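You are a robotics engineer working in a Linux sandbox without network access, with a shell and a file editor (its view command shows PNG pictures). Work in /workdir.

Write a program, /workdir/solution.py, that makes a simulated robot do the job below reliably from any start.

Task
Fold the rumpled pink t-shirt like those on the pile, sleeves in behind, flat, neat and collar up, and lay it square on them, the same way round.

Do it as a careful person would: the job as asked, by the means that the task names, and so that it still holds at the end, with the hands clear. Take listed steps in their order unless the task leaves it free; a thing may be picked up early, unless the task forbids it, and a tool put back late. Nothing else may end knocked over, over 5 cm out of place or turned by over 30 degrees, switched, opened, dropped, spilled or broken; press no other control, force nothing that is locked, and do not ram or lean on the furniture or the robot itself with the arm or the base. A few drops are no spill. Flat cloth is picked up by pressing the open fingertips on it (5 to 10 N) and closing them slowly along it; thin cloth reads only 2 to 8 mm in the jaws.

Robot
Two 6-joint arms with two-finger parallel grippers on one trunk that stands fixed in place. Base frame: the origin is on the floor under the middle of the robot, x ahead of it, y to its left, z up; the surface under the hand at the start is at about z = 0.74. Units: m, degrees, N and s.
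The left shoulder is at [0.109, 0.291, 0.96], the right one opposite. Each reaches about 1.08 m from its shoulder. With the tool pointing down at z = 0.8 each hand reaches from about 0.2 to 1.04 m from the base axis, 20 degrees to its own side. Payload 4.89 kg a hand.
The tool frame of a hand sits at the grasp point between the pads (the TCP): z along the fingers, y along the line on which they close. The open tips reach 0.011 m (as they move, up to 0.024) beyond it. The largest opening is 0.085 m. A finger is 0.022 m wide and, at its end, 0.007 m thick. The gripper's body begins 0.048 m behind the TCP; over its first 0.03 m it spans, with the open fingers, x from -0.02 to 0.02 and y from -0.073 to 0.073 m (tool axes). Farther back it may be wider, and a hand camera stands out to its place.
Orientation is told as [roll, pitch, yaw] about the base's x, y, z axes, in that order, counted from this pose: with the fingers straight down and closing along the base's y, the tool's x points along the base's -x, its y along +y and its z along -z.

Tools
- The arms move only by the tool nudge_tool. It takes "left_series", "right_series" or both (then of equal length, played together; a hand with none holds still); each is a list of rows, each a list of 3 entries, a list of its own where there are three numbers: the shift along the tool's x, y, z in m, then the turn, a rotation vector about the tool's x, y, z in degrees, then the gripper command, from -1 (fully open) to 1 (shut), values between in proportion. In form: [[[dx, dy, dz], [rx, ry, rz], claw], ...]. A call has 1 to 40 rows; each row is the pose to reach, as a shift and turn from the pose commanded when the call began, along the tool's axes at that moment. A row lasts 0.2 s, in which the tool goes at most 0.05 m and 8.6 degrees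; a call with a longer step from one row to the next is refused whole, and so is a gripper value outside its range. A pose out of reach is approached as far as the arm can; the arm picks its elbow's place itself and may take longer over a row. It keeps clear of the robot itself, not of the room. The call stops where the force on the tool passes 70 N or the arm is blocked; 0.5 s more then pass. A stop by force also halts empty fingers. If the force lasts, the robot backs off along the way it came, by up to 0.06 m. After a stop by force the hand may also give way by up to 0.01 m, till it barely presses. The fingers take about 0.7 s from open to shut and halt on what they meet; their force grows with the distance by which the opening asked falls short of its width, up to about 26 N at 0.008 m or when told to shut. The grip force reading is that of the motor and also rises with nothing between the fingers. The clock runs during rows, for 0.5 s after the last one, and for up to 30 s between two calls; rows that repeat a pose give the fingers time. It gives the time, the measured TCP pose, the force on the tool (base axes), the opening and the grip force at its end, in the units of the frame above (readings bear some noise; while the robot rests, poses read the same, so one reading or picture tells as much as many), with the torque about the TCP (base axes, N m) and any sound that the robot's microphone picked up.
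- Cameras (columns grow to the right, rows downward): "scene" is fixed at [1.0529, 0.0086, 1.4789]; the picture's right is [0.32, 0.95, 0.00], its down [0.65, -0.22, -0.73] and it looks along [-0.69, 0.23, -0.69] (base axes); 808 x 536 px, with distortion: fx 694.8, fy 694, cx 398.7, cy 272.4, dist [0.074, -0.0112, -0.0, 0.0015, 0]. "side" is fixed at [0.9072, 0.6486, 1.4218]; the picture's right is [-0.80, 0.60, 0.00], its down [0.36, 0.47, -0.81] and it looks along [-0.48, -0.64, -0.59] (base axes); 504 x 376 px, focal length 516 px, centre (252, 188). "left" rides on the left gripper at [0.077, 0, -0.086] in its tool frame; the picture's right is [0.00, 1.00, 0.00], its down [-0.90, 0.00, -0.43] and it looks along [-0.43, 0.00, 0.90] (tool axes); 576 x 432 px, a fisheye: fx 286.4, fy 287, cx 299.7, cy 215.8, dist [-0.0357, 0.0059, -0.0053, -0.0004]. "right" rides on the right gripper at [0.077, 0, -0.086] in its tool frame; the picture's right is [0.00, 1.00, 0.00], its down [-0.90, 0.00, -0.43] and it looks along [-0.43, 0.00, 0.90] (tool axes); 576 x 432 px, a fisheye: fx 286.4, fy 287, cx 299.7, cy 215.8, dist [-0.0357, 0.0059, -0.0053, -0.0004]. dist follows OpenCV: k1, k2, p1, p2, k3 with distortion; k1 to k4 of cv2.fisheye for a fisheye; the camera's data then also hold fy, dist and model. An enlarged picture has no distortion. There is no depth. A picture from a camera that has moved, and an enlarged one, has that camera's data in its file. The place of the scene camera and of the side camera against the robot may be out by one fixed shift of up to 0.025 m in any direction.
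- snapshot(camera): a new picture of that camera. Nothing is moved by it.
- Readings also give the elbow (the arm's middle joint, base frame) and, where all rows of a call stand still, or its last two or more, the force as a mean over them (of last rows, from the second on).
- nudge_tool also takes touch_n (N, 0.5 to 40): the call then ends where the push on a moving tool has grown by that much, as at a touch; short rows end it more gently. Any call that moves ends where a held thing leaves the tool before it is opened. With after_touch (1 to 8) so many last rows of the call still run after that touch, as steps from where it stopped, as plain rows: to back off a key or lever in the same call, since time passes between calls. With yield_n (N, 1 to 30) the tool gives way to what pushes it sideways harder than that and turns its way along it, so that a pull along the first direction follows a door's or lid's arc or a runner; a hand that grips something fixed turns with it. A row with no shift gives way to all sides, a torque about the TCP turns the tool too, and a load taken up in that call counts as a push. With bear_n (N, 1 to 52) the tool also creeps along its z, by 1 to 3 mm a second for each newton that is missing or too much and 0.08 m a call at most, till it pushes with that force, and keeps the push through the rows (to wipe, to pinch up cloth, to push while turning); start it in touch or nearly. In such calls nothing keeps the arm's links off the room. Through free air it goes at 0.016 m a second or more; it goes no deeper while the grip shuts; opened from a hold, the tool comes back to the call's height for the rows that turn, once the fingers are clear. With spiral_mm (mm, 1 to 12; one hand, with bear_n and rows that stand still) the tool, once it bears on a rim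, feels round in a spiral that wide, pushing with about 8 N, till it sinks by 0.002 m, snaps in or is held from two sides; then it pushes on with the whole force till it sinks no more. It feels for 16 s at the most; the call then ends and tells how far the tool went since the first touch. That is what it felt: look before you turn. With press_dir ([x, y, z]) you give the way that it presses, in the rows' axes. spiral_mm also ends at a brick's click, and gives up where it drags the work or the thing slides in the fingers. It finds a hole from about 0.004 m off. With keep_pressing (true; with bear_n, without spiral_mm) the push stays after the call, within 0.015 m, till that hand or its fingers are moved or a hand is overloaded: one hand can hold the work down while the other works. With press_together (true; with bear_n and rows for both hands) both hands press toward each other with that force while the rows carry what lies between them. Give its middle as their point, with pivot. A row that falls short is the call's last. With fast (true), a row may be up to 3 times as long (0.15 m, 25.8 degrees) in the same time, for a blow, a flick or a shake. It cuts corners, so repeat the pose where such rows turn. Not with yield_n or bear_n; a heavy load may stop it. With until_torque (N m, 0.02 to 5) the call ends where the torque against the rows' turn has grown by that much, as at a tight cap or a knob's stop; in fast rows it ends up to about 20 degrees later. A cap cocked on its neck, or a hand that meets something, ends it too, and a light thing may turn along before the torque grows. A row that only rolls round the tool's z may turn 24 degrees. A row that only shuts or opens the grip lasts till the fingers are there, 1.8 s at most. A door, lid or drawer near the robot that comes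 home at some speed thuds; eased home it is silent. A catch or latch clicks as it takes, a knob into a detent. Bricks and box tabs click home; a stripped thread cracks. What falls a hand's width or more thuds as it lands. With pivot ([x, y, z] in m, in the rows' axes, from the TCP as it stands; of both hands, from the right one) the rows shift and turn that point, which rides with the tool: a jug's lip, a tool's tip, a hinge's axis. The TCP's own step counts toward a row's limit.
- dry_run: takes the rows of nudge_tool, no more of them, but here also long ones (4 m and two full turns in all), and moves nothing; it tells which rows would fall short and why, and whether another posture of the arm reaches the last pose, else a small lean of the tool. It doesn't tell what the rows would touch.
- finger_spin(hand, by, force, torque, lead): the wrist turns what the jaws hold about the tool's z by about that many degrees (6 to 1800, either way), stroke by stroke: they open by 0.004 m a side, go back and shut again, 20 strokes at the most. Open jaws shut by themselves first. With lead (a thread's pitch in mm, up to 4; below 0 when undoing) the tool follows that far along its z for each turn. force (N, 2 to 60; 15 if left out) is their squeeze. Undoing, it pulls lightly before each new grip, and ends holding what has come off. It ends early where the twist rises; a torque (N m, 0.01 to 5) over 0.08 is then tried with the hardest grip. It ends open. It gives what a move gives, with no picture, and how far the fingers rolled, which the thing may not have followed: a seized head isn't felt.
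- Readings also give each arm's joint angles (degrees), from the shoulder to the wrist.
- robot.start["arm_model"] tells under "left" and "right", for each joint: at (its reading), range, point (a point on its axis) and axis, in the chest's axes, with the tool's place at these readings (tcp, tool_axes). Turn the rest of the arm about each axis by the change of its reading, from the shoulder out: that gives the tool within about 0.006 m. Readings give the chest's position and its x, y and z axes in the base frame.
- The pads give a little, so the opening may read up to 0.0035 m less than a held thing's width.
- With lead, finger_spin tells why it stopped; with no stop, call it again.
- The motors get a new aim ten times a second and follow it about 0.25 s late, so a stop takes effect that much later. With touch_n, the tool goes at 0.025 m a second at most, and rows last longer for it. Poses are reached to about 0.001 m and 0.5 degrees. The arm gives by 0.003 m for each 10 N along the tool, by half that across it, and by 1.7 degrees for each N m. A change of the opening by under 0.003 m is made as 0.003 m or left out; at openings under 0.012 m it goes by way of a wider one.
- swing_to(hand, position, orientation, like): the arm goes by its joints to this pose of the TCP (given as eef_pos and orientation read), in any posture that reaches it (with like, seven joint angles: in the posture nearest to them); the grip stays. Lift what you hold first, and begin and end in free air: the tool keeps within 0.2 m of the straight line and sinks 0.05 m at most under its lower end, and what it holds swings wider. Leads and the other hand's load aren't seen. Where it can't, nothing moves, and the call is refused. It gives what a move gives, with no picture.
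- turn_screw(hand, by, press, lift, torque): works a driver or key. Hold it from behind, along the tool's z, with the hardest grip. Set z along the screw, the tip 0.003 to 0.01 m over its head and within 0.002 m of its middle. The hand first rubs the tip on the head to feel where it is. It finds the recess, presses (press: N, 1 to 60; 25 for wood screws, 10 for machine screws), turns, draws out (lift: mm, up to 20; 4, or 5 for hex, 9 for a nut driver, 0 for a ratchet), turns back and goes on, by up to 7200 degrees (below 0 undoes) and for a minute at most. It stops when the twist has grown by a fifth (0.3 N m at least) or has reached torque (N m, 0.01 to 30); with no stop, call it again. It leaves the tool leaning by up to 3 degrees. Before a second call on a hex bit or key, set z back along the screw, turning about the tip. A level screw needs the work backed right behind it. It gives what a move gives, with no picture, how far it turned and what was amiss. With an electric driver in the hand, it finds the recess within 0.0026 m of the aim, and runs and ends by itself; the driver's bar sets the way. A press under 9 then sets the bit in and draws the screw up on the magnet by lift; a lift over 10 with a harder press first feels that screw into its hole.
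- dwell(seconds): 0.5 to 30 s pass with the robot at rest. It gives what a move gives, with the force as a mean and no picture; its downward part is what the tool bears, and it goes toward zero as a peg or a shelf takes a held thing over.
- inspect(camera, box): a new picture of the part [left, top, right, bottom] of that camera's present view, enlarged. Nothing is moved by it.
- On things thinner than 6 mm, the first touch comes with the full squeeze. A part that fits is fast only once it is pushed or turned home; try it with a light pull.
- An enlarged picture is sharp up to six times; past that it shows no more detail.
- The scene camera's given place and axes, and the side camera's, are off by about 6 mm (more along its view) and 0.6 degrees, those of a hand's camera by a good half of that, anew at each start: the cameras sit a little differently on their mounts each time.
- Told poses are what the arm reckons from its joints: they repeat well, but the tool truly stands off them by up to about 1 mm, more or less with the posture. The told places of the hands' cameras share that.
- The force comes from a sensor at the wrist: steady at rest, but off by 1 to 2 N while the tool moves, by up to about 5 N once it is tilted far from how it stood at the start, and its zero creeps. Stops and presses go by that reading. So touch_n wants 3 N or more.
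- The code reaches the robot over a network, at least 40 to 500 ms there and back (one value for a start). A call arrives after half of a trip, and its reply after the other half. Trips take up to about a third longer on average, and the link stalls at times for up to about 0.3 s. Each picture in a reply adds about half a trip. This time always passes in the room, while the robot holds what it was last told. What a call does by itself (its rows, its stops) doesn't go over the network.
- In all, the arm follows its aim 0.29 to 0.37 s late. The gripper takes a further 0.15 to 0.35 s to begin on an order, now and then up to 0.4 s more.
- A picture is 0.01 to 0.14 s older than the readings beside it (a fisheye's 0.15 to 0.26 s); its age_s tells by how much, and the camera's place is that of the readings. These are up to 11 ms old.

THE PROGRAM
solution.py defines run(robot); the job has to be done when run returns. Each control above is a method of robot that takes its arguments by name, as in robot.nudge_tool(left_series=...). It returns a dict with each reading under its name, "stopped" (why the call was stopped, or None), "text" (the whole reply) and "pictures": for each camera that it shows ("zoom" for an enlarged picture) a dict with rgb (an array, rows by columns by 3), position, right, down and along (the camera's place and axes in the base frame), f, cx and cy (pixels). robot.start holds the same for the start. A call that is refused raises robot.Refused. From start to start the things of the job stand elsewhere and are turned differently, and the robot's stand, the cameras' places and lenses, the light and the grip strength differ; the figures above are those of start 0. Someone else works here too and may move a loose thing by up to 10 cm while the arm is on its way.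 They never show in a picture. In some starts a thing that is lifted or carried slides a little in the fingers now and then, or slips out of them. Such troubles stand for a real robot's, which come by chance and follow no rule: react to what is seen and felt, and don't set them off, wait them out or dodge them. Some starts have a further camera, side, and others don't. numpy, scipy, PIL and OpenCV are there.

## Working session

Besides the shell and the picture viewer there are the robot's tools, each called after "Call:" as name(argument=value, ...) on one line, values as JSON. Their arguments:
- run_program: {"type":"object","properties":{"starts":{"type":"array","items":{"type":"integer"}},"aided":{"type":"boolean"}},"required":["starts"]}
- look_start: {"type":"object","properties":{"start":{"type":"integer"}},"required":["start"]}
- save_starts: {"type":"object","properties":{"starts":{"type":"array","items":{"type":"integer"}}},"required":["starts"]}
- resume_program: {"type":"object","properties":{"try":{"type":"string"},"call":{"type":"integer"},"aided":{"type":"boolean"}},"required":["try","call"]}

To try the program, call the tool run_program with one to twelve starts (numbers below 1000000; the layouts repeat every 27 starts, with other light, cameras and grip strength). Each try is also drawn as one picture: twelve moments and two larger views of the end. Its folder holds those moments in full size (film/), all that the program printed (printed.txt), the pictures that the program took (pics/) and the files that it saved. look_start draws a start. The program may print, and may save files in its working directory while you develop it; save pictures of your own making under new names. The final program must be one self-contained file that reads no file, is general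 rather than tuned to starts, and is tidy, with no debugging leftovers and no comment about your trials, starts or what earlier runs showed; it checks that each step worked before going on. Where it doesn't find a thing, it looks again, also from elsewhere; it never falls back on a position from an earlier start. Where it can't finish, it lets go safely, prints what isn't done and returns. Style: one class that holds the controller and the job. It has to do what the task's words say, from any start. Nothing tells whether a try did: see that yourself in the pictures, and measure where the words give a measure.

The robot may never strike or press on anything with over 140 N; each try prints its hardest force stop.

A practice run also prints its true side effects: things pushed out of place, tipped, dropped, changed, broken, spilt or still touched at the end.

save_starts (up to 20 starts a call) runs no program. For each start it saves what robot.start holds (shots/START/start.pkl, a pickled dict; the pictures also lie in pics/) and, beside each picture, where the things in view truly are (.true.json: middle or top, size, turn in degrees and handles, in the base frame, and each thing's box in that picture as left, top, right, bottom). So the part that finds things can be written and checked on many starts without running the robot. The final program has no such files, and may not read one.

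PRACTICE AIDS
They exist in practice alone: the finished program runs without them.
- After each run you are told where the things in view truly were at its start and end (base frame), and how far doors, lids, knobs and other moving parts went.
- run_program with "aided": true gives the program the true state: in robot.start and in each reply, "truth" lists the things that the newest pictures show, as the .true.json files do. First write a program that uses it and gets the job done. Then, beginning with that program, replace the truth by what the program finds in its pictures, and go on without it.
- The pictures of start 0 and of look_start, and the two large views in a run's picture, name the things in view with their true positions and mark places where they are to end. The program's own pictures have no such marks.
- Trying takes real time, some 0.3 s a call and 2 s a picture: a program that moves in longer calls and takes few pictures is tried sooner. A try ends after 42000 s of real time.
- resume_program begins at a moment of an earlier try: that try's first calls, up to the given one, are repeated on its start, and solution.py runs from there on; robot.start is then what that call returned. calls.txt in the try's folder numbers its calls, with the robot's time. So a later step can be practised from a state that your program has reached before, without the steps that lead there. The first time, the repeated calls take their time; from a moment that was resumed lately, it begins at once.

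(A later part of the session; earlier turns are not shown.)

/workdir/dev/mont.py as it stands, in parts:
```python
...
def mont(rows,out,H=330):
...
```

View /workdir/runs/033_start337318/film.png

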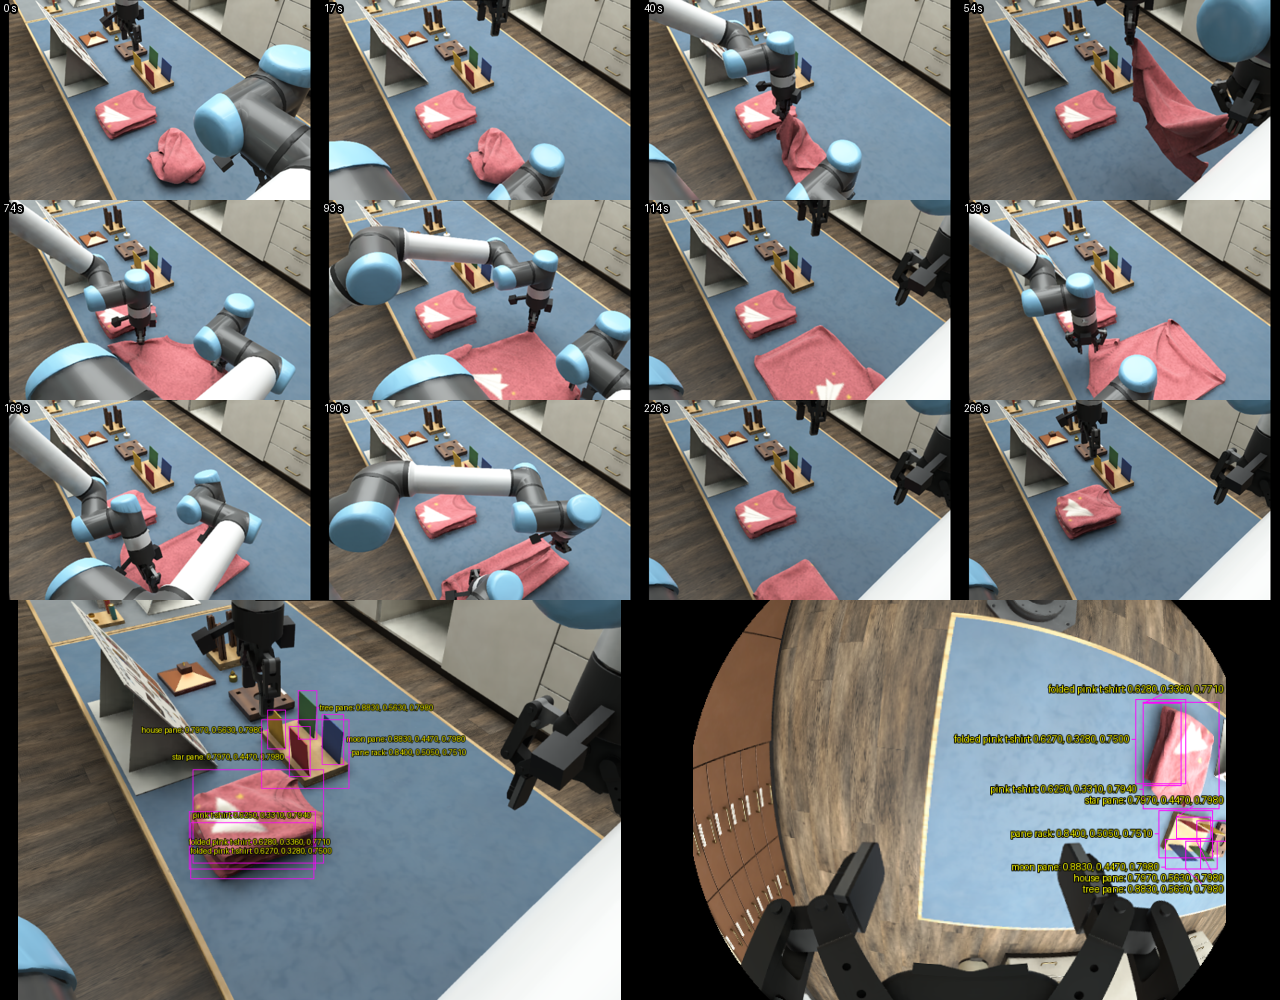

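View /workdir/runs/033_start738977/film.png

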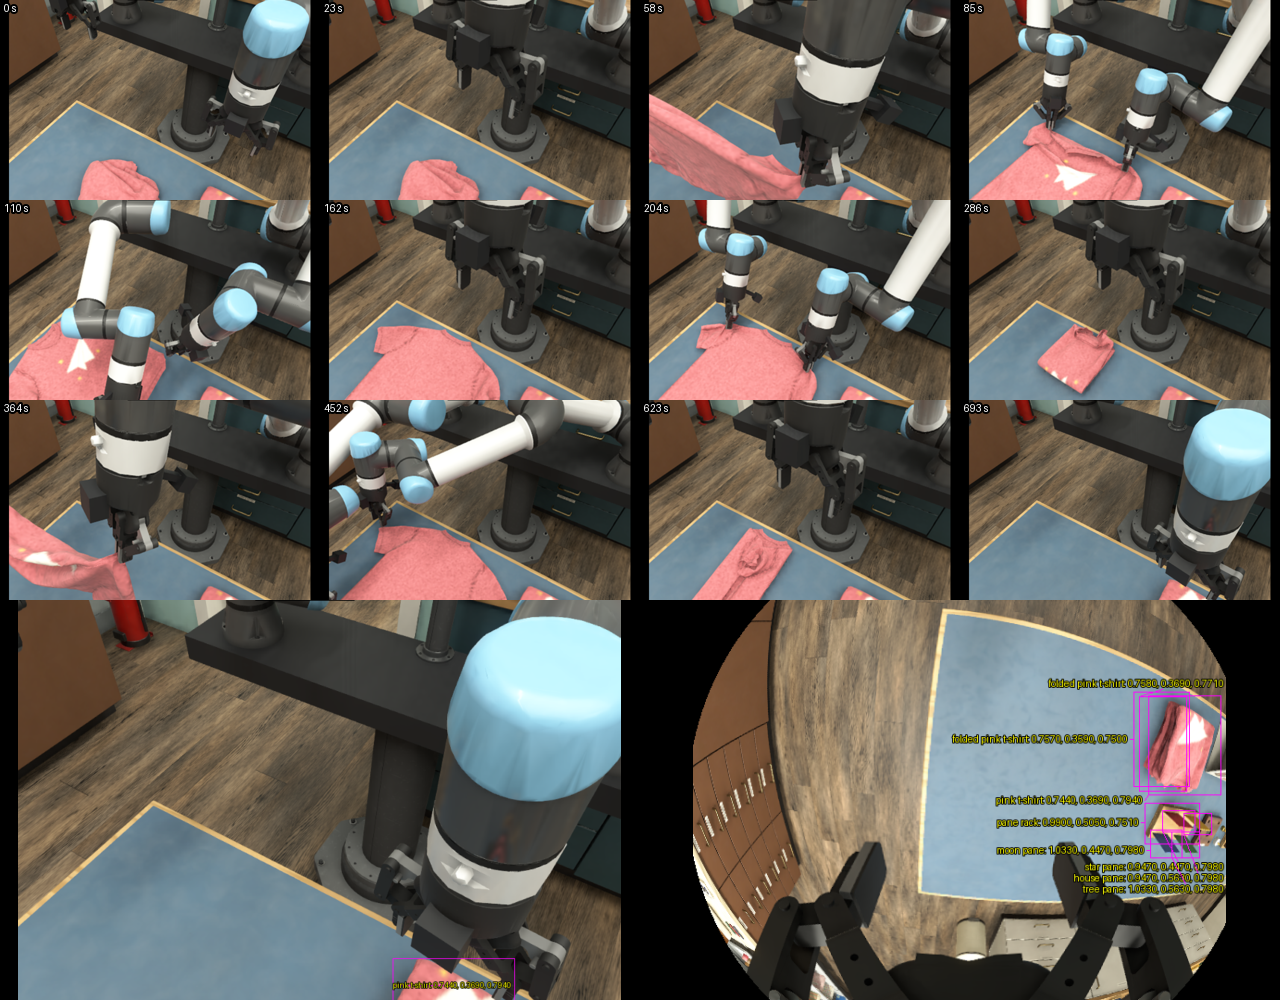

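```bash
cd /workdir && wc solution.py && sed -n 1,330p solution.py
```

```text
 1318  8907 71582 solution.py
"""Spreads a rumpled t-shirt, folds it and lays it on the pile of folded ones.

The shirt is strung out from hand to hand until it is held by two corners, then lifted by its shoulders and
by its hem until it lies flat, face down, with its collar toward the robot. Both sides are folded in, the hem
is folded up to the collar, and the packet is turned over onto the pile with both hands.

Work is done in the table's frame: u runs away from the robot, v to the left, both from the near right corner.
Points and directions on the table are complex numbers u + iv. The pose of a hand is a row of seven numbers:
u and v of the middle of its fingertips, their height over the table, yaw, pitch, roll and the opening.
"""
from contextlib import suppress
from itertools import product
from types import SimpleNamespace

import cv2
import numpy as np
from scipy import linalg, ndimage
from scipy.spatial.transform import Rotation

LEFT, RIGHT = BOTH = (0, 1)
NAMES = ("left", "right")
SIDE = (1, -1)
DOWN = np.diag([-1.0, 1.0, -1.0])
CAMERA = np.array([0.077, 0.0, -0.086])
OPEN = 0.085
REACH = 1.105
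TIME_LIMIT, ATTEMPT_TIME = 900.0, 280.0
TROUBLES = (RuntimeError, ValueError, IndexError)

# How far each number of a pose may give way to keep the arms in reach and clear of things.
FREE = np.array([0.05, 0.05, 0.05, 40, 25, 25])
AIMED = np.array([0.02, 0.02, 0.01, 5, 3, 5])
HELD = np.array([0.002, 0.002, 0.001, 25, 20, 20])
CARRIED = np.array([0.002, 0.002, 0.001, 10, 8, 30])
PINCH = np.array([0.0003, 0.0003, 0.0001, 18, 20, 5])
CLOSING = np.array([0.0001, 0.0001, 0.00005, 0.1, 5, 0.1])
FIXED = np.array([0.0001, 0.0001, 0.00005, 0.1, 0.1, 0.1])

# Half of the shirt's pattern: across from its middle (real), up from its hem (imaginary).
HEM, ARMPIT, CUFF, TIP = 0.152 + 0j, 0.152 + 0.252j, 0.196 + 0.236j, 0.243 + 0.314j
SHOULDER, COLLAR, NECK = 0.145 + 0.380j, 0.054 + 0.428j, 0.415j
MIDDLE, PRINT = 0.22j, 0.25j
FULL_LENGTH, FOLDED_WIDTH, FOLDED_LENGTH = 0.432, 0.186, 0.226
# The side creases taper toward the hem, which lies underneath and must not peep out.
HEM_CREASE, TOP_CREASE = 0.074 + 0j, 0.086 + 0.35j


def along(angle):
    return np.exp(1j * np.radians(angle))


def bearing(z):
    return np.degrees(np.angle(z))


def unit(z):
    return z / max(abs(z), 1e-9)


def dot(a, b):
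    return np.real(a * np.conj(b))


def wrap(angle, period=360.0):
    return (angle + period / 2) % period - period / 2


def plane(p):
    return p[..., 0] + 1j * p[..., 1]


def raised(z, height):
    return np.stack(np.broadcast_arrays(np.real(z), np.imag(z), height), -1)


def mirrored(z, side):
    return side * np.real(z) + 1j * np.imag(z)


def extreme(points, direction):
    return points[np.argmax(dot(points, direction))]


def nearest(points, point):
    return points[np.argmin(abs(points - point))]


def slant(points):
    """The direction in which points lie drawn out, and how strongly they do, from 0 to 1."""
    squares = (points - points.mean()) ** 2
    return bearing(squares.sum()) / 2, abs(squares.sum()) / abs(squares).sum()


def resample(ring, count):
    ring = np.r_[ring, ring[:1]]
    run = np.r_[0, np.cumsum(abs(np.diff(ring)))]
    return np.interp(np.linspace(0, run[-1], count, endpoint=False), run, ring)


# ---- The arms

def tip_length(opening):
    """How far the fingertips stand out beyond the TCP."""
    return 0.011 + 0.057 * (np.sqrt(1 - (opening / 0.114 - 0.1045) ** 2) - 0.766)


def tool_pose(q):
    """TCP position and tool axes of poses."""
    angles = q[..., [3, 5, 4]].reshape(-1, 3) * [1, 1, -1]
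    axes = (Rotation.from_euler("ZXY", angles, degrees=True).as_matrix() @ DOWN).reshape(q.shape[:-1] + (3, 3))
    p = q[..., :3] - tip_length(q[..., 6:]) * axes[..., 2]
    p[..., 2] += 0.011 * abs(axes[..., 2, 0]) + (q[..., 6] / 2 + 0.007) * abs(axes[..., 2, 1])
    return p, axes


def arm_model(side, shoulder, q):
    """Balls that fill the arm at these poses (fingers first), their radii, and the room left in its joints."""
    def chain(a, b, count):
        return a[..., None, :] + np.linspace(0, 1, count)[:, None] * (b - a)[..., None, :]

    p, axes = tool_pose(q)
    x, y, z = np.moveaxis(axes, -1, 0)
    wrist = p - 0.242 * z
    out = plane(wrist - shoulder)
    heading = np.angle(out) + side * np.arcsin(0.134 / np.maximum(abs(out), 0.135))
    ahead, across = raised(np.exp(1j * heading), 0.0), raised(1j * np.exp(1j * heading), 0.0)
    link = np.cross(z, across)
    bend = np.linalg.norm(link, axis=-1)
    link /= bend[..., None] + 1e-9
    outer = wrist - 0.1 * link
    inner = outer + 0.134 * side * across
    span = np.linalg.norm(inner - shoulder, axis=-1, keepdims=True)
    line = (inner - shoulder) / span
    part = (span ** 2 + 0.425 ** 2 - 0.392 ** 2) / (2 * span)
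    elbow = shoulder + part * line + np.sqrt(np.maximum(0.425 ** 2 - part ** 2, 1e-4)) * np.cross(line, across)
    twist = np.degrees(heading) - q[..., 3]
    twist += wrap(np.degrees(np.arctan2((y * link).sum(-1), -(x * link).sum(-1))) - twist)
    half, inward = q[..., 6:] / 2, -side * across
    tips, knuckles = p + (tip_length(2 * half) - 0.012) * z, p - 0.058 * z
    parts = [(tips - half * y, tips + half * y, 2, 0.012),
             (p - 0.015 * z - (half + 0.012) * y, p - 0.015 * z + (half + 0.012) * y, 2, 0.016),
             (knuckles - (0.04 + half / 4) * y, knuckles + (0.04 + half / 4) * y, 2, 0.022),
             (p + 0.079 * x - 0.098 * z, p + 0.045 * x - 0.115 * z, 2, 0.024),
             (p - 0.036 * x - 0.072 * z, p - 0.036 * x - 0.1 * z, 2, 0.021),
             (p - 0.09 * z, wrist - 0.04 * z, 6, 0.042),
             (wrist - 0.05 * link, outer - 0.04 * link, 3, 0.042),
             (outer - 0.045 * inward, inner - 0.03 * inward, 4, 0.042),
             (0.87 * inner + 0.13 * elbow, 0.13 * inner + 0.87 * elbow, 7, 0.055),
             (elbow - 0.02 * inward, elbow + 0.16 * inward, 3, 0.076),
             (shoulder + 0.138 * inward, 0.15 * shoulder + 0.85 * elbow + 0.138 * inward, 6, 0.081)]
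    balls = np.concatenate([chain(a, b, count) for a, b, count, _ in parts], -2)
    radii = np.concatenate([np.full(count, radius) for _, _, count, radius in parts])
    joints = [0.812 - span[..., 0], span[..., 0] - 0.16, ((inner - shoulder) * ahead).sum(-1) - 0.04,
              0.002 * (170 - abs(twist)), 0.1 * (bend - 0.35)]
    return balls, radii, joints


def least(gaps):
    """A smooth minimum over the last axis."""
    low = gaps.min(-1)
    return low - 0.002 * np.log(np.exp(np.maximum((low[..., None] - gaps) / 0.002, -20)).sum(-1))


def gap_between(a, a_radii, b, b_radii):
    squares = (a * a).sum(-1)[..., None] + (b * b).sum(-1)[..., None, :] - 2 * a @ np.swapaxes(b, -1, -2)
    return least((np.sqrt(np.maximum(squares, 1e-9)) - b_radii).min(-1) - a_radii)


def gap_to_box(balls, radii, low, high, height):
    beyond = np.maximum(raised(low, -1.0) - balls, balls - raised(high, height))
    return least(np.linalg.norm(np.maximum(beyond, 0), axis=-1) + np.minimum(beyond.max(-1), 0) - radii)


# ---- Pictures

def make_grid(low, high, cell):
    u, v = np.mgrid[low.real:high.real:cell, low.imag:high.imag:cell]
    return SimpleNamespace(low=low, cell=cell, at=u + 1j * v)


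def fill(grid, polygon):
    z = (polygon - grid.low) * 16 / grid.cell
    mask = np.zeros(grid.at.shape, "u1")
    return cv2.fillPoly(mask, [np.round(np.c_[z.imag, z.real]).astype("i4")], 1, shift=4) > 0


def lookup(grid, field, z):
    i = np.clip(((z.real - grid.low.real) / grid.cell + 0.5).astype("i4"), 0, field.shape[0] - 1)
    j = np.clip(((z.imag - grid.low.imag) / grid.cell + 0.5).astype("i4"), 0, field.shape[1] - 1)
    return field[i, j]


def outline(grid, mask):
    ring = max(cv2.findContours(mask.astype("u1"), cv2.RETR_EXTERNAL, cv2.CHAIN_APPROX_NONE)[0], key=len)
    return grid.at[ring[:, 0, 1], ring[:, 0, 0]]


def hull(points):
    return plane(cv2.convexHull(np.c_[points.real, points.imag].astype("f4"))[:, 0].astype(float))


def outside(grid, mask):
    return (ndimage.distance_transform_edt(~mask) * grid.cell).astype("f4")


def morph(mask, operation, radius):
    disc = cv2.getStructuringElement(cv2.MORPH_ELLIPSE, (2 * radius + 1, 2 * radius + 1))
    return cv2.morphologyEx(mask.astype("u1"), operation, disc) > 0


def opened(mask, radius):
    return morph(mask, cv2.MORPH_OPEN, radius)


def grown(mask, radius):
    return morph(mask, cv2.MORPH_DILATE, radius)


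def shrunk(mask, radius):
    return morph(mask, cv2.MORPH_ERODE, radius)


def solid(mask, radius):
    return ndimage.binary_fill_holes(opened(morph(mask, cv2.MORPH_CLOSE, radius), radius))


def blobs(mask, smallest):
    """The connected parts of a mask, largest first."""
    labels, _ = ndimage.label(mask)
    sizes = np.bincount(labels.ravel())[1:]
    return [labels == i + 1 for i in np.argsort(-sizes) if sizes[i] >= smallest]


def best_shift(fixed, moved, most):
    """The shift, in cells, that lays one picture best on another."""
    score = cv2.matchTemplate(np.pad(fixed.astype("f4"), most), moved.astype("f4"), cv2.TM_CCORR)
    shifts = plane(np.moveaxis(np.indices(score.shape), 0, -1) - most)
    return shifts.flat[np.argmax(score - 2 * abs(shifts))]


def top_view(pic, points, height):
    """What the fisheye picture shows at these points of a level plane; black where it shows nothing."""
    ray = raised(points, height) - pic["position"]
    off = ray @ pic["right"] + 1j * (ray @ pic["down"])
    angle = np.arctan2(abs(off), ray @ pic["along"])
    off *= angle * np.polyval([*pic["dist"][::-1], 1.0], angle ** 2) / np.maximum(abs(off), 1e-9)
    cols = np.where(angle < 1.0, pic["cx"] + pic["f"] * off.real, -9.0)
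    rows = pic["cy"] + pic["fy"] * off.imag
    return cv2.remap(pic["rgb"], cols.astype("f4"), rows.astype("f4"), cv2.INTER_LINEAR)


def colours(pic, points, height):
    """Masks of the table's blue, the shirts' pink and their print's white."""
    r, g, b = np.moveaxis(cv2.GaussianBlur(top_view(pic, points, height).astype("f4"), (0, 0), 0.7), -1, 0)
    blue = (b - r > 0.05 * b + 2) & (g > r) & (b > 60) & (r > 0.35 * b)
    # The table serves as the measure of the light: the print is lighter and paler, even where it looks bluish or grey.
    table = np.median([r[blue], g[blue], b[blue]], 1) if blue.any() else (150, 175, 200)
    blue &= (r < 1.35 * table[0]) | (r * table[2] < 1.12 * b * table[0])
    vivid = (r - g > 0.22 * r) | ((r > 200) & (r - g > 12) & (b > g - 8))
    pink = vivid & (r > 70) & (g > 0.3 * r) & (b > 0.86 * g) & (r > b)
    # In warm light the print is tinted too, but far less than the cloth around it.
    if pink.any():
        pink &= (r - g > 0.28 * np.median((r - g)[pink])) | (r < 200)
    white = (np.minimum(np.minimum(r, g), b) > min(185, 1.3 * table[1])) & (b > g - 22) & ~blue & ~pink
    return np.array([blue, pink, white])


def read_pile(pic, guess, top):
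    """The pile's outline, its middle, the way its collars point, its print, creases and deep shadows; or None."""
    def darker(share):
        return shade < share * cv2.morphologyEx(shade, cv2.MORPH_CLOSE, np.ones((9, 9)))

    grid = make_grid(guess - 0.28 - 0.28j, guess + 0.28 + 0.28j, 0.002)
    parts = blobs(opened(solid(colours(pic, grid.at, top - 0.014)[1], 2), 4), 6000)
    if not parts:
        return None
    mask = min(parts, key=lambda part: abs(grid.at[part].mean() - guess))
    ring = hull(grid.at[mask])
    (u, v), (a, b), angle = cv2.minAreaRect(np.c_[ring.real, ring.imag].astype("f4"))
    middle, axis = complex(u, v), along(wrap(angle + 90 * (b > a), 180))
    _, pink, white = colours(pic, grid.at, top)
    patches = blobs(opened(white & fill(grid, ring), 2), 1)
    marks = grid.at[patches[0]] if patches else np.zeros(0, complex)
    if len(marks) > 200 and dot(marks.mean() - middle, axis) > 0.02:
        axis = -axis
    plain = ~grown(opened(~pink, 1), 3)
    shade = cv2.GaussianBlur(top_view(pic, grid.at, top)[..., 1].astype("f4"), (0, 0), 1)
    shadows = grid.at[darker(0.65) & shrunk(mask, 3)]
    shade[~plain] = np.median(shade[plain & mask])
    return SimpleNamespace(ring=ring, middle=middle, axis=axis, print=marks, shadows=shadows,
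                           creases=grid.at[darker(0.8) & shrunk(plain, 1) & shrunk(mask, 8)])


def bulge(pile, side):
    """How far a long side of the pile stands out beyond the straight line between its ends."""
    ring = (resample(pile.ring, 400) - pile.middle) / pile.axis
    edge = ring[(side * ring.imag > 0) & (ring.real > -0.075) & (ring.real < 0.085)]
    first, last = extreme(edge, -1), extreme(edge, 1)
    return abs(((edge - first) / unit(last - first)).imag).max()


def rim_at(view, point):
    """The point of the shirt's outline nearest to a point, and the outward direction there."""
    edge = nearest(view.ring, point)
    return edge, unit(edge - view.cloth[abs(view.cloth - edge) < 0.025].mean())


def corner_at(view, point, outward):
    """The corner of the shirt's outline near a point."""
    edge, _ = rim_at(view, point)
    return rim_at(view, extreme(view.ring[abs(view.ring - edge) < 0.035], outward))


# ---- The shirt's pattern
# A lay tells how the pattern lies on the table: u, v, turn, then a normal's angle and an offset for each fold.

def whole(*half):
    return np.r_[half, mirrored(np.array(half), -1)[::-1]]


def make_pattern():
    grid = make_grid(-0.6 - 0.4j, 0.6 + 0.8j, 0.003)
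    off_cloth = outside(grid, fill(grid, whole(HEM, ARMPIT, CUFF, TIP, SHOULDER, COLLAR, NECK)))
    from_armhole = abs(mirrored(grid.at, np.sign(grid.at.real)) - (ARMPIT + SHOULDER) / 2)
    body = resample(whole(HEM, ARMPIT, SHOULDER, COLLAR, NECK), 70)
    sleeves = whole(*resample(np.array([ARMPIT, CUFF, TIP, SHOULDER]), 14)[1:-4])
    weights = np.r_[np.ones(len(body)), np.full(len(sleeves), 0.35)]
    return SimpleNamespace(grid=grid, off_cloth=off_cloth, rim=np.r_[body, sleeves],
                           weights=(weights / weights.sum()).astype("f4"),
                           off_reach=np.minimum(off_cloth, 0.008 + np.maximum(from_armhole - 0.125, 0)).astype("f4"))
```

```bash
cd /workdir && ls runs/033_start337318/pics | tail -12; cat > dev/endviews.py <<'E'
import sys,glob,json,numpy as np,cv2
sys.path.insert(0,'/workdir/dev'); from mont import mont
ims=[]
for r in sys.argv[1:]:
    n=r.split('start')[1]
    for f in (sorted(glob.glob(r+'/film/*.png'))[-1],):
        im=cv2.imread(f); h=cv2.cvtColor(im,cv2.COLOR_BGR2HSV)
        mk=(((h[...,0]<6)|(h[...,0]>170))&(h[...,1]>60)&(h[...,1]<170)&(h[...,2]>120)).astype('u1')
        mk=cv2.morphologyEx(mk,cv2.MORPH_OPEN,np.ones((5,5)))
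        k,l,s,c=cv2.connectedComponentsWithStats(mk)
        if k<2: continue
        i=1+np.argmax(s[1:,4]); x,y,w,hh=s[i,:4]; R=int(max(w,hh)*.7); cx,cy=x+w//2,y+hh//2
        p=cv2.copyMakeBorder(im,R,R,R,R,0)[cy:cy+2*R,cx:cx+2*R]
        p=cv2.resize(p,(420,420),interpolation=cv2.INTER_CUBIC); cv2.putText(p,n,(2,16),0,.6,(0,255,255),2); ims.append(p)
mont([ims[i:i+4] for i in range(0,len(ims),4)],'/workdir/pics/b.png',420)
E
python3 dev/endviews.py runs/033_start{16848,3970,68501,719420,574377,337318,57573,720453,222574,738977,943992,20867}; sed -n 330,760p solution.py
```

```text
122_left.json
122_left.png
124_left.json
124_left.png
130_left.json
130_left.png
131_right.json
131_right.png
140_right.json
140_right.png
146_left.json
146_left.png
                           off_reach=np.minimum(off_cloth, 0.008 + np.maximum(from_armhole - 0.125, 0)).astype("f4"))


PATTERN = make_pattern()


def creases(lays):
    return [(np.exp(1j * lays[:, k:k + 1]).astype("c8"), lays[:, k + 1:k + 2].astype("f4"))
            for k in range(3, lays.shape[1], 2)]


def laid(lays, points):
    """Where points of the pattern lie on the table."""
    z = (np.asarray(points) - MIDDLE).astype("c8")[None]
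    for normal, offset in creases(lays):
        z = z - 2 * normal * np.maximum(dot(z, normal) - offset, 0)
    return z * np.exp(1j * lays[:, 2:3]).astype("c8") + plane(lays).astype("c8")[:, None]


def layers(lays, points):
    """The points of the pattern at points of the table, layer by layer, each with how far it is beyond a fold."""
    z = (points.astype("c8") - plane(lays).astype("c8")[:, None]) * np.exp(-1j * lays[:, 2:3]).astype("c8")
    found = [(z, np.float32(0))]
    for normal, offset in creases(lays)[::-1]:
        unfolded = []
        for z, beyond in found:
            over = dot(z, normal) - offset
            unfolded += [(z, np.maximum(beyond, over)), (z - 2 * normal * over, np.maximum(beyond, over))]
        found = unfolded
    return [(z + np.complex64(MIDDLE), beyond) for z, beyond in found]


def fit_pattern(view, folds):
    """The misfit and the lay with so many folds that explains the shirt's outline best."""
    def misfit(lays):
        over = np.minimum(lookup(view.grid, off_shirt, laid(lays, PATTERN.rim)), 0.05)
        bare = [np.maximum(lookup(PATTERN.grid, PATTERN.off_reach, z), beyond) for z, beyond in layers(lays, rim)]
        return np.sqrt(over ** 2 @ PATTERN.weights + 2 * (np.minimum(np.min(bare, 0), 0.05) ** 2).mean(1))

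    off_shirt, rim = outside(view.grid, view.mask), resample(view.ring, 90)
    rng = np.random.default_rng(folds)
    lays = rng.random(((600, 6000, 14000)[folds], 3 + 2 * folds)) * ([0, 0, 2 * np.pi] + [2 * np.pi, 0.2] * folds)
    z = laid(lays, PATTERN.rim)
    for axis, part in enumerate((np.real, np.imag)):
        lays[:, axis] = (part(rim).max() + part(rim).min() - part(z).max(1) - part(z).min(1)) / 2
    cost = misfit(lays)
    scale = np.array([0.01, 0.01, 0.07] + [0.1, 0.012] * folds)
    for count, rounds, tries, step in ((288, 8, 10, 1.3), (48, 10, 24, 0.7), (12, 14, 40, 0.3)):
        best = np.argsort(cost)[:count]
        lays, cost = lays[best], cost[best]
        for _ in range(rounds):
            nudge = rng.normal(size=(count, tries, len(scale))) * rng.uniform(0.1, 1, (count, tries, 1))
            near = np.concatenate([lays[:, None], lays[:, None] + step * scale * nudge], 1)
            costs = misfit(near.reshape(-1, len(scale))).reshape(count, -1)
            lays, cost = near[np.arange(count), costs.argmin(1)], costs.min(1)
    return cost.min(), lays[[cost.argmin()]]


def find_handle(view, lay, side, start, end, ideal):
    """The best place to take one half of the shirt along an edge of its pattern."""
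    inward = unit(1j * (end - start))
    inward *= np.sign(dot(inward, MIDDLE - start))
    found = []
    for point in np.linspace(start, end, 16):
        spot, inner, nearer = laid(lay, mirrored(point + np.array([0, 0.01 * inward, 0.01 * inward - 0.02]), side))[0]
        edge, out = corner_at(view, spot, rim_at(view, spot)[1]) if point == HEM else rim_at(view, spot)
        foreign = 0.0
        for z, beyond in layers(lay, edge - 0.012 * out + 0.015 * np.array([0, 1, -1, 1j, -1j])):
            there = (lookup(PATTERN.grid, PATTERN.off_cloth, z) < 0.004) & (beyond < 0.004)
            foreign = max(foreign, np.max(abs(z - mirrored(point, side)) * there))
        off = abs(edge - spot) - (0.025 if point == HEM else 0.012)
        cost = abs(point.real - ideal) + 3 * max(0, off) + 3 * max(0, foreign - 0.06)
        cost += min((edge - 0.01 * out).real, (edge - 0.01 * out).imag) < 0
        found.append(SimpleNamespace(cost=cost, point=mirrored(point, side), edge=edge, out=out,
                                     inward=unit(nearer - inner)))
    return min(found, key=lambda handle: handle.cost)


def flat_frame(view, lay):
    """Origin and across direction of the pattern of a shirt that lies open, and its worst flaw (1 is tolerable)."""
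    across = np.exp(1j * lay[0, 2])
    origin = plane(lay)[0] - MIDDLE * across
    ring = (view.ring - origin) / across
    top = ring[(ring.imag > 0.34) & (abs(ring.real) < 0.12)]
    if len(top) < 20:
        return origin, across, np.inf
    profile = np.array([NECK, NECK + 0.03, COLLAR, SHOULDER, TIP])
    shifts = np.arange(-0.03, 0.03, 0.001)
    rise = top.imag - np.interp(abs(top.real - shifts[:, None]), profile.real, profile.imag)
    best = np.argmin(rise.std(1))
    neck = NECK + shifts[best] + 1j * rise[best].mean()
    hem = (extreme(ring, 1 - 1j) + extreme(ring, -1 - 1j)) / 2
    origin, across = origin + neck * across, across * unit(neck - hem) / 1j
    origin -= NECK * across
    flaws, rounding = [rise[best].std() / 0.007, abs(abs(neck - hem) - NECK.imag + 0.004) / 0.022], 0.0
    for side in SIDE:
        half = mirrored((view.ring - origin) / across, side)
        seam = half[(half.real > 0.06) & (abs(half.imag - 0.13) < 0.07)]
        sleeve = half[abs(half.imag - 0.29) < 0.07]
        flaws += [abs(seam.real - HEM.real).max(initial=0) / 0.017, abs(extreme(half, 1 - 1j) - HEM) / 0.028,
                  abs(half - SHOULDER).min() / 0.015, abs(half - COLLAR).min() / 0.009,
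                  (0.21 - sleeve.real.max(initial=0)) / 0.03]
        corner = complex(nearest(half, HEM + 0.07j).real, nearest(half, 0.07).imag)
        rounding += dot(corner - extreme(half, 1 - 1j), along(-45))
    # Where the hem's lower layer is turned under, only its rounded corners show it.
    flaws.append(rounding / 0.018)
    return origin, across, max(flaws)


class ShirtFolder:
    """Controls the robot and does the job. A step that fails raises RuntimeError."""

    def __init__(self, robot):
        self.robot, self.state = robot, robot.start
        self.origin, self.axes = np.array([0.0, 0.0, 0.74]), np.eye(3)
        self.level = np.zeros(2)
        self.opening = [OPEN, OPEN]
        self.grid = make_grid(-0.08 - 0.08j, 0.78 + 0.86j, 0.002)
        self.neighbours, self.pile, self.pile_top = [], None, 0.042
        self.near = self.mid = self.centre = self.span = 0.0
        self.bare, self.skew, self.been_over_pile = None, 0j, False

    # ---- Readings

    def local(self, point):
        return (np.asarray(point, float) - self.origin) @ self.axes

    @property
    def forward(self):
        return plane(self.axes[0])

    def shoulder(self, hand):
        return self.local(np.add(self.state["chest position"], [0.06, 0.42 * SIDE[hand], 0.0]))

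    def heading(self, hand, point):
        """The yaw at which the hand's last joint is in the middle of its range."""
        out = point - plane(self.shoulder(hand))
        return bearing(out) + SIDE[hand] * np.degrees(np.arcsin(0.134 / max(abs(out), 0.135)))

    def pose(self, hand):
        turn = Rotation.from_euler("xyz", self.state[NAMES[hand] + "_orientation"], degrees=True).as_matrix()
        yaw, roll, pitch = Rotation.from_matrix(self.axes.T @ turn).as_euler("ZXY", degrees=True)
        joints = self.state[NAMES[hand] + "_joint angles"]
        wound = bearing(self.forward) + SIDE[hand] * (joints[6] - joints[0])
        q = np.array([0, 0, 0, wound + wrap(yaw - wound), -pitch, roll, self.opening[hand]])
        q[:3] = self.local(self.state[NAMES[hand] + "_eef_pos"]) - tool_pose(q)[0] - [0, 0, self.level[hand]]
        return q

    def place(self, hand):
        return plane(self.pose(hand))

    def holds(self, hand):
        return self.opening[hand] == 0 and self.state[NAMES[hand] + "_grip_width"] > 0.0008

    def picture(self, hand):
        pic = self.robot.snapshot(camera=NAMES[hand])["pictures"][NAMES[hand]]
        return dict(pic, position=self.local(pic["position"]),
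                    **{axis: np.asarray(pic[axis]) @ self.axes for axis in ("right", "down", "along")})

    # ---- Moving

    def room(self, poses):
        """Everything that has to stay positive for these poses of both hands, in metres."""
        gaps, arms = [], []
        for hand in BOTH:
            balls, radii, joints = arm_model(SIDE[hand], self.shoulder(hand), poses[..., hand, :])
            body, lower = balls[..., 4:23, :], balls[..., :23, :]
            gaps += joints + [
                least(body[..., 2] - radii[4:23]) - 0.008,
                least(dot(plane(lower) - plane(self.shoulder(hand)), self.forward) - radii[:23]) - 0.07,
                gap_between(balls[..., :16, :], radii[:16], balls[..., -6:, :], radii[-6:]) - 0.01,
                gap_between(balls[..., :8, :], radii[:8], balls[..., 19:30, :], radii[19:30])]
            gaps += [gap_to_box(lower, radii[:23], *box) for box in self.neighbours]
            if self.pile is not None:
                corners = extreme(self.pile, -1).real + 1j * self.span, self.pile.real.max() + 1j * self.pile.imag.max()
                gaps.append(np.minimum(gap_to_box(body, radii[4:23], *corners, self.pile_top + 0.005),
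                                       gap_to_box(balls[..., :4, :], radii[:4], *corners, 0.015) + 0.006))
            arms += [balls, radii]
        return np.stack(gaps + [gap_between(*arms) - 0.006], -1)

    def relax(self, wish, give, tie=0.0):
        """The poses nearest to the wished ones that leave room, and what each costs; tie smooths a path."""
        def poses(shifts):
            q = np.repeat(wish[:, None], shifts.shape[1], 1)
            q[..., :6] += shifts.reshape(count, -1, 2, 6) * give[:, None]
            return q

        def strain(shifts):
            q = poses(shifts)
            return 6 * np.logaddexp(0, -np.concatenate([self.room(q), q[..., 2] - lowest], -1) / 0.003)

        count = len(wish)
        lowest = np.minimum(wish[:, None, :, 2], 0.08) - 0.015
        steps = np.eye(count) - np.eye(count, k=-1)
        chain = np.eye(count) + tie * steps.T @ steps
        curved = (500 * np.radians(give) ** 2 * [0, 0, 0, 0.3, 1, 1]).reshape(count, 12)
        shift = np.zeros((count, 12))
        cost = (strain(shift[:, None])[:, 0] ** 2).sum(-1)
        for _ in range(40 if cost.max() > 0.02 else 0):
            probes = strain(shift[:, None] + 0.005 * np.eye(13, 12, -1))
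            slopes = (probes[:, 1:] - probes[:, :1]) / 0.005
            stiffness = np.kron(chain, np.eye(12)) + linalg.block_diag(*(slopes @ np.swapaxes(slopes, 1, 2)))
            stiffness += np.diag((curved * probes[:, 0].max(-1, keepdims=True)).ravel())
            pull = chain @ shift + (slopes @ probes[:, 0, :, None])[..., 0]
            step = np.linalg.solve(stiffness, -pull.ravel()).reshape(count, 1, 12)
            trials = shift[:, None] + np.array([0, 0.1, 0.4, 1, 2.5])[:, None] * step
            costs = (strain(trials) ** 2).sum(-1) + (trials * np.tensordot(chain, trials, 1)).sum(-1)
            best = np.arange(count), costs.sum(0).argmin() if tie else costs.argmin(1)
            before, shift, cost = cost, trials[best], costs[best]
            if (abs(before - cost) < 0.01 + 0.003 * abs(cost)).all():
                break
        return poses(shift[:, None])[:, 0], cost

    @staticmethod
    def waypoint(last, at=None, height=None, yaw=None, lean=None, opening=None, pose=None, **_):
        """The pose that follows `last`; lean is the way the fingers point, as long as their angle from upright."""
        q = np.array(last if pose is None else pose, float)
        tilt = complex(q[4], q[5]) * along(q[3]) if lean is None else lean
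        if at is not None:
            q[:2] = at.real, at.imag
        for k, value in ((2, height), (3, yaw), (6, opening)):
            q[k] = q[k] if value is None else value
        tilt *= along(-q[3])
        q[4:6] = tilt.real, tilt.imag
        return q

    def resting_give(self, hand):
        return FREE if self.opening[hand] > 0 and self.pose(hand)[2] > 0.06 else FIXED

    def plan(self, ways, speed, finer=1):
        """Poses of both hands, row by row, that lead through the waypoints."""
        path = [np.array([self.pose(hand) for hand in BOTH])]
        gives = [np.array([ways[hand][0].get("give", HELD) if hand in ways else self.resting_give(hand)
                           for hand in BOTH])]
        turn_rate = 20.0 if speed > 0.24 else 8.0
        for k in range(max(map(len, ways.values()))):
            start, goal, give, rows = path[-1], path[-1].copy(), gives[-1].copy(), 1
            for hand, way in ways.items():
                if k < len(way):
                    goal[hand] = self.waypoint(start[hand], **way[k])
                    give[hand] = way[k].get("give", give[hand])
                    change = goal[hand] - start[hand]
                    rows = max(rows, way[k].get("rows", 1), finer * np.linalg.norm(change[:3]) / (0.2 * speed),
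                               finer * np.linalg.norm(change[3:6]) / turn_rate)
            rows = int(np.ceil(rows - 1e-6))
            path += list(np.linspace(start, goal, rows + 1)[1:])
            gives += list(np.geomspace(gives[-1], give, rows + 1)[1:])
        eased, _ = self.relax(np.array(path[1:]), np.array(gives[1:]), tie=4.0)
        tightest = min(-0.008, self.room(path[0]).min() - 0.002)
        # The arms have to keep clear of each other between the rows too; shorter rows follow a bend more closely.
        apart = self.room(np.linspace(np.concatenate([path[:1], eased[:-1]]), eased, 6)[1:])[..., -1].min()
        if apart < min(-0.002, self.room(eased)[:, -1].min() - 0.003) and finer == 1:
            return self.plan(ways, speed, 3)
        if min(apart, self.room(eased).min()) < tightest:
            raise RuntimeError("the arms find no clear way")
        rows = [path[0]]
        for goal in eased:
            (p, axes), (p_next, axes_next) = tool_pose(rows[-1]), tool_pose(goal)
            turn = np.degrees(Rotation.from_matrix(np.swapaxes(axes, 1, 2) @ axes_next).magnitude().max())
            shift = np.linalg.norm(p_next - p, axis=1).max()
            parts = max(1, shift / (0.14 if speed > 0.24 else 0.047), turn / (24.0 if speed > 0.24 else 8.2))
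            rows += list(np.linspace(rows[-1], goal, int(np.ceil(parts)) + 1)[1:])
        return np.array(rows[1:])

    def crowding(self, ways, speed):
        """How close the arms come to each other on the way through these waypoints; 0 if they stay well apart."""
        try:
            return np.maximum(0.015 - self.room(self.plan(ways, speed))[:, -1], 0).sum()
        except RuntimeError:
            return np.inf

    def move(self, ways, speed=0.3, keep=(), touch=None):
        """Takes hands through their waypoints, checking that those in `keep` go on holding the shirt.

        With touch, the move ends at that force, and the result tells whether it did.
        """
        rows, setbacks = self.plan(ways, speed), 0
        options = {"touch_n": touch} if touch else {"fast": True} if speed > 0.24 else {}
        while len(rows):
            part, series = rows[:40], {}
            for hand in BOTH:
                (p, axes), (goals, turns) = tool_pose(self.pose(hand)), tool_pose(part[:, hand])
                shifts, turns = (goals - p) @ axes, Rotation.from_matrix(axes.T @ turns).as_rotvec(degrees=True)
                claws = np.clip(1 - 2 * part[:, hand, 6] / OPEN, -1, 1)
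                if hand in ways or abs(shifts).max() > 0.002 or abs(turns).max() > 1:
                    entries = zip(shifts.tolist(), turns.tolist(), claws.tolist())
                    series[NAMES[hand] + "_series"] = list(map(list, entries))
            try:
                self.state = self.robot.nudge_tool(**series, **options)
            except self.robot.Refused as refusal:
                raise RuntimeError(f"a move was refused: {refusal}") from refusal
            now = np.array([self.pose(hand) for hand in BOTH])
            now[:, 6] = [self.state[name + "_grip_width"] for name in NAMES]
            off = np.linalg.norm((part - now)[..., :6] * [1, 1, 1, 0.002, 0.002, 0.002], axis=-1).max(1)
            through = touch or off[-1] < 0.02 and not self.state["stopped"]
            done = len(part) if through else np.argmin(off + 0.2 * abs(part - now)[..., 6].max(1))
            now[:, 6] = self.opening = part[min(done, len(part) - 1), :, 6].tolist()
            if not all(map(self.holds, keep)):
                raise RuntimeError("the shirt slipped out of a hand")
            if touch:
                return bool(self.state["stopped"])
            setbacks += done < len(part)
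            if setbacks > 1 or off.min() > 0.06:
                raise RuntimeError("an arm did not get through: " + (self.state["stopped"] or "it fell short"))
            rows = rows[done if through else min(done + 1, len(rows) - 1):]
            if len(rows):
                rows = np.concatenate([np.linspace(now, rows[0], 3, endpoint=False)[1:], rows])
        return False

    def rise(self, hand, height=0.09):
        return dict(height=max(height, self.pose(hand)[2]), give=np.maximum(HELD, FREE * [0.1, 0.1, 0, 0, 0, 0]))

    def touch_down(self, hand, point, floor):
        """The height at which the fingertips meet what is at this point."""
        grip = SimpleNamespace(at=point, out=1j * along(self.heading(hand, point)), play=60)
        stance, _ = self.stance({hand: grip}, 0.05, floor - 0.025)
        self.move({hand: [dict(pose=stance[hand], height=floor + 0.16, give=FREE),
                          dict(height=floor + 0.03, give=PINCH)]}, 0.4)
        touched = self.move({hand: [dict(height=floor - 0.025, give=FIXED)]}, 0.02, touch=5)
        height = self.pose(hand)[2] + 0.0003 * self.state[NAMES[hand] + "_force"][2]
        self.move({hand: [dict(height=floor + 0.06, give=PINCH), dict(height=floor + 0.2, give=FREE)]}, 0.4)
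        if not touched:
            raise RuntimeError("nothing was felt under the fingertips")
        return height

    # ---- Pinching and letting go

    def stance(self, grips, opening, floor=0.0):
        """Poses of both hands for pinches, and what they cost.

        A grip has `at` (between the fingertips) and `out` (the line of closing). It may have `lean`, a liked
        `yaw`, a `twist` to be made later, and `play`, the angle by which the line of closing may give way.
        """
        choices, give = [], []
        for hand in BOTH:
            if hand not in grips:
                choices.append([(self.pose(hand), 0.0)])
                give.append(self.resting_give(hand))
                continue
            grip = SimpleNamespace(**{"lean": 0j, "twist": 0.0, "play": PINCH[3], **vars(grips[hand])})
            home = self.heading(hand, grip.at)
            liked = getattr(grip, "yaw", home - 40 * SIDE[hand])
            yaws = home + wrap(bearing(grip.out) - 90 - home, 180) + np.array([-180, 0, 180])
            choices.append([(self.waypoint(np.zeros(7), grip.at, floor, yaw, grip.lean, opening),
                             ((yaw - liked) / 90) ** 2 + (max(0, abs(yaw + grip.twist - home) - 140) / 30) ** 2)
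                            for yaw in yaws if abs(yaw - home) < 190])
            give.append(np.r_[PINCH[:3], grip.play, PINCH[4:]])
        pairs = list(product(*choices))
        poses, cost = self.relax(np.array([[a[0], b[0]] for a, b in pairs]), np.array([give] * len(pairs)))
        cost = cost + [a[1] + b[1] for a, b in pairs] + 100 * (self.room(poses).min(-1) < -0.004)
        return poses[cost.argmin()], cost.min()

    def approach(self, poses, height, keep):
        """Brings hands over these poses, one after the other where their ways would cross."""
        def ways(late):
            return {hand: [self.rise(hand), *[dict(give=FREE)] * (hand == late),
                           dict(pose=pose, height=height + 0.08, give=FREE / 3), dict(height=height, give=CLOSING)]
                    for hand, pose in poses.items()}

        late = None
        if len(poses) == 2 and self.crowding(ways(None), 0.55) > 0.012:
            late = min((None, *BOTH), key=lambda hand: self.crowding(ways(hand), 0.55))
        self.move(ways(late), 0.55, keep)

    def pinch(self, grips, opening=0.045, floor=0.0, hover=0.03, steady=False, keep=()):
        """Presses the open fingertips on the cloth and closes them; steady keeps the inner finger in its place."""
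        stance, cost = self.stance(grips, opening, floor)
        if cost > 100:
            raise RuntimeError("the place to pinch is out of reach")
        self.approach({hand: stance[hand] for hand in grips}, floor + hover, keep)
        for deeper in (0.0, 0.002):
            ways = {}
            for hand in (hand for hand in grips if not self.holds(hand)):
                line = 1j * along(stance[hand, 3])
                line *= np.sign(dot(line, grips[hand].out))
                start, low = plane(stance[hand]) - 2 * deeper * line, floor - deeper
                ways[hand] = [dict(height=floor + 0.03, give=FIXED), dict(opening=opening)] if deeper else []
                ways[hand] += [dict(at=start, height=low + up, give=CLOSING) for up in (0.01, 0.002, 0)]
                # A slight sideways jog keeps each row to its nominal time while the fingers close.
                for share, jog in zip((1, 0.7, 0.35, 0, 0, 0), (0.0012j, 0) * 3):
                    point = start + (jog - steady * (1 - share) * opening / 2) * line
                    ways[hand].append(dict(at=point, opening=share * opening))
            self.move(ways, 0.3, keep)
            if all(map(self.holds, grips)):
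                return
        raise RuntimeError("the fingers closed on nothing")

    def release(self, sweeps, opening=0.03, keep=()):
        """Opens the hands, strokes the pinched edge flat along `sweeps` and lifts them."""
        ways = {}
        for hand, sweep in sweeps.items():
            point, height = self.place(hand), self.pose(hand)[2]
            ways[hand] = [dict(opening=opening, give=FIXED), dict(at=point + 0.1 * sweep, give=HELD),
                          dict(at=point + sweep, height=height + 0.004, rows=2),
                          dict(at=point + 1.1 * sweep, height=height + 0.07, give=HELD * [5, 5, 1, 1, 1, 1])]
        self.move(ways, 0.35, keep)

    # ---- Looking

    def viewpoint(self, hand, target, height, aside, turn=0):
        """The pose nearest to straight above the target, within reach, from which the hand's camera sees it."""
        yaw = bearing(self.forward) / 2 - 8 * SIDE[hand] + turn
        for back in np.arange(0.04, 0.6, 0.02):
            q = np.array([0, 0, 0, yaw, np.degrees(np.arctan2(back, height)) - 10, 0, OPEN])
            p, axes = tool_pose(q)
            q[:3] = raised(target + (1j * aside * SIDE[hand] - back) * along(yaw), height) - axes @ CAMERA - p
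            if arm_model(SIDE[hand], self.shoulder(hand), q)[2][0] > 0.02:
                break
        return q

    def survey(self):
        """Finds the table, the pile and the heap, from more than one place if need be."""
        for ahead, aside, height in ((0.42, 0.04, 0.52), (0.55, 0.1, 0.58), (0.4, -0.1, 0.58), (0.45, 0.25, 0.58)):
            self.move({hand: [self.rise(hand, 0.33), dict(at=ahead + 1j * (aside + 0.28 * SIDE[hand]), height=height,
                                                          yaw=0, lean=3, opening=OPEN, give=AIMED)]
                       for hand in BOTH}, 0.4)
            if self.read_table([self.picture(hand) for hand in BOTH]):
                return
        raise RuntimeError("the shirt and the pile were not found")

    def read_table(self, pics):
        """Sets the table's frame and the pile's outline from two pictures; tells whether both were seen."""
        grid = make_grid(0.1 - 0.9j, 1.25 + 0.95j, 0.004)
        tops = blobs(opened(np.any([colours(pic, grid.at, 0.0)[0] for pic in pics], 0), 2), 8000)
        if not tops:
            return False
        table = tops[0]
        within = fill(grid, hull(grid.at[table]))
        blue, pink, white = np.any([colours(pic, grid.at, 0.03) for pic in pics], 0)
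        pink &= within & ~blue
        fabric = opened(solid(pink | (white & within & ~blue & grown(opened(pink, 2), 8)), 1), 3)
```

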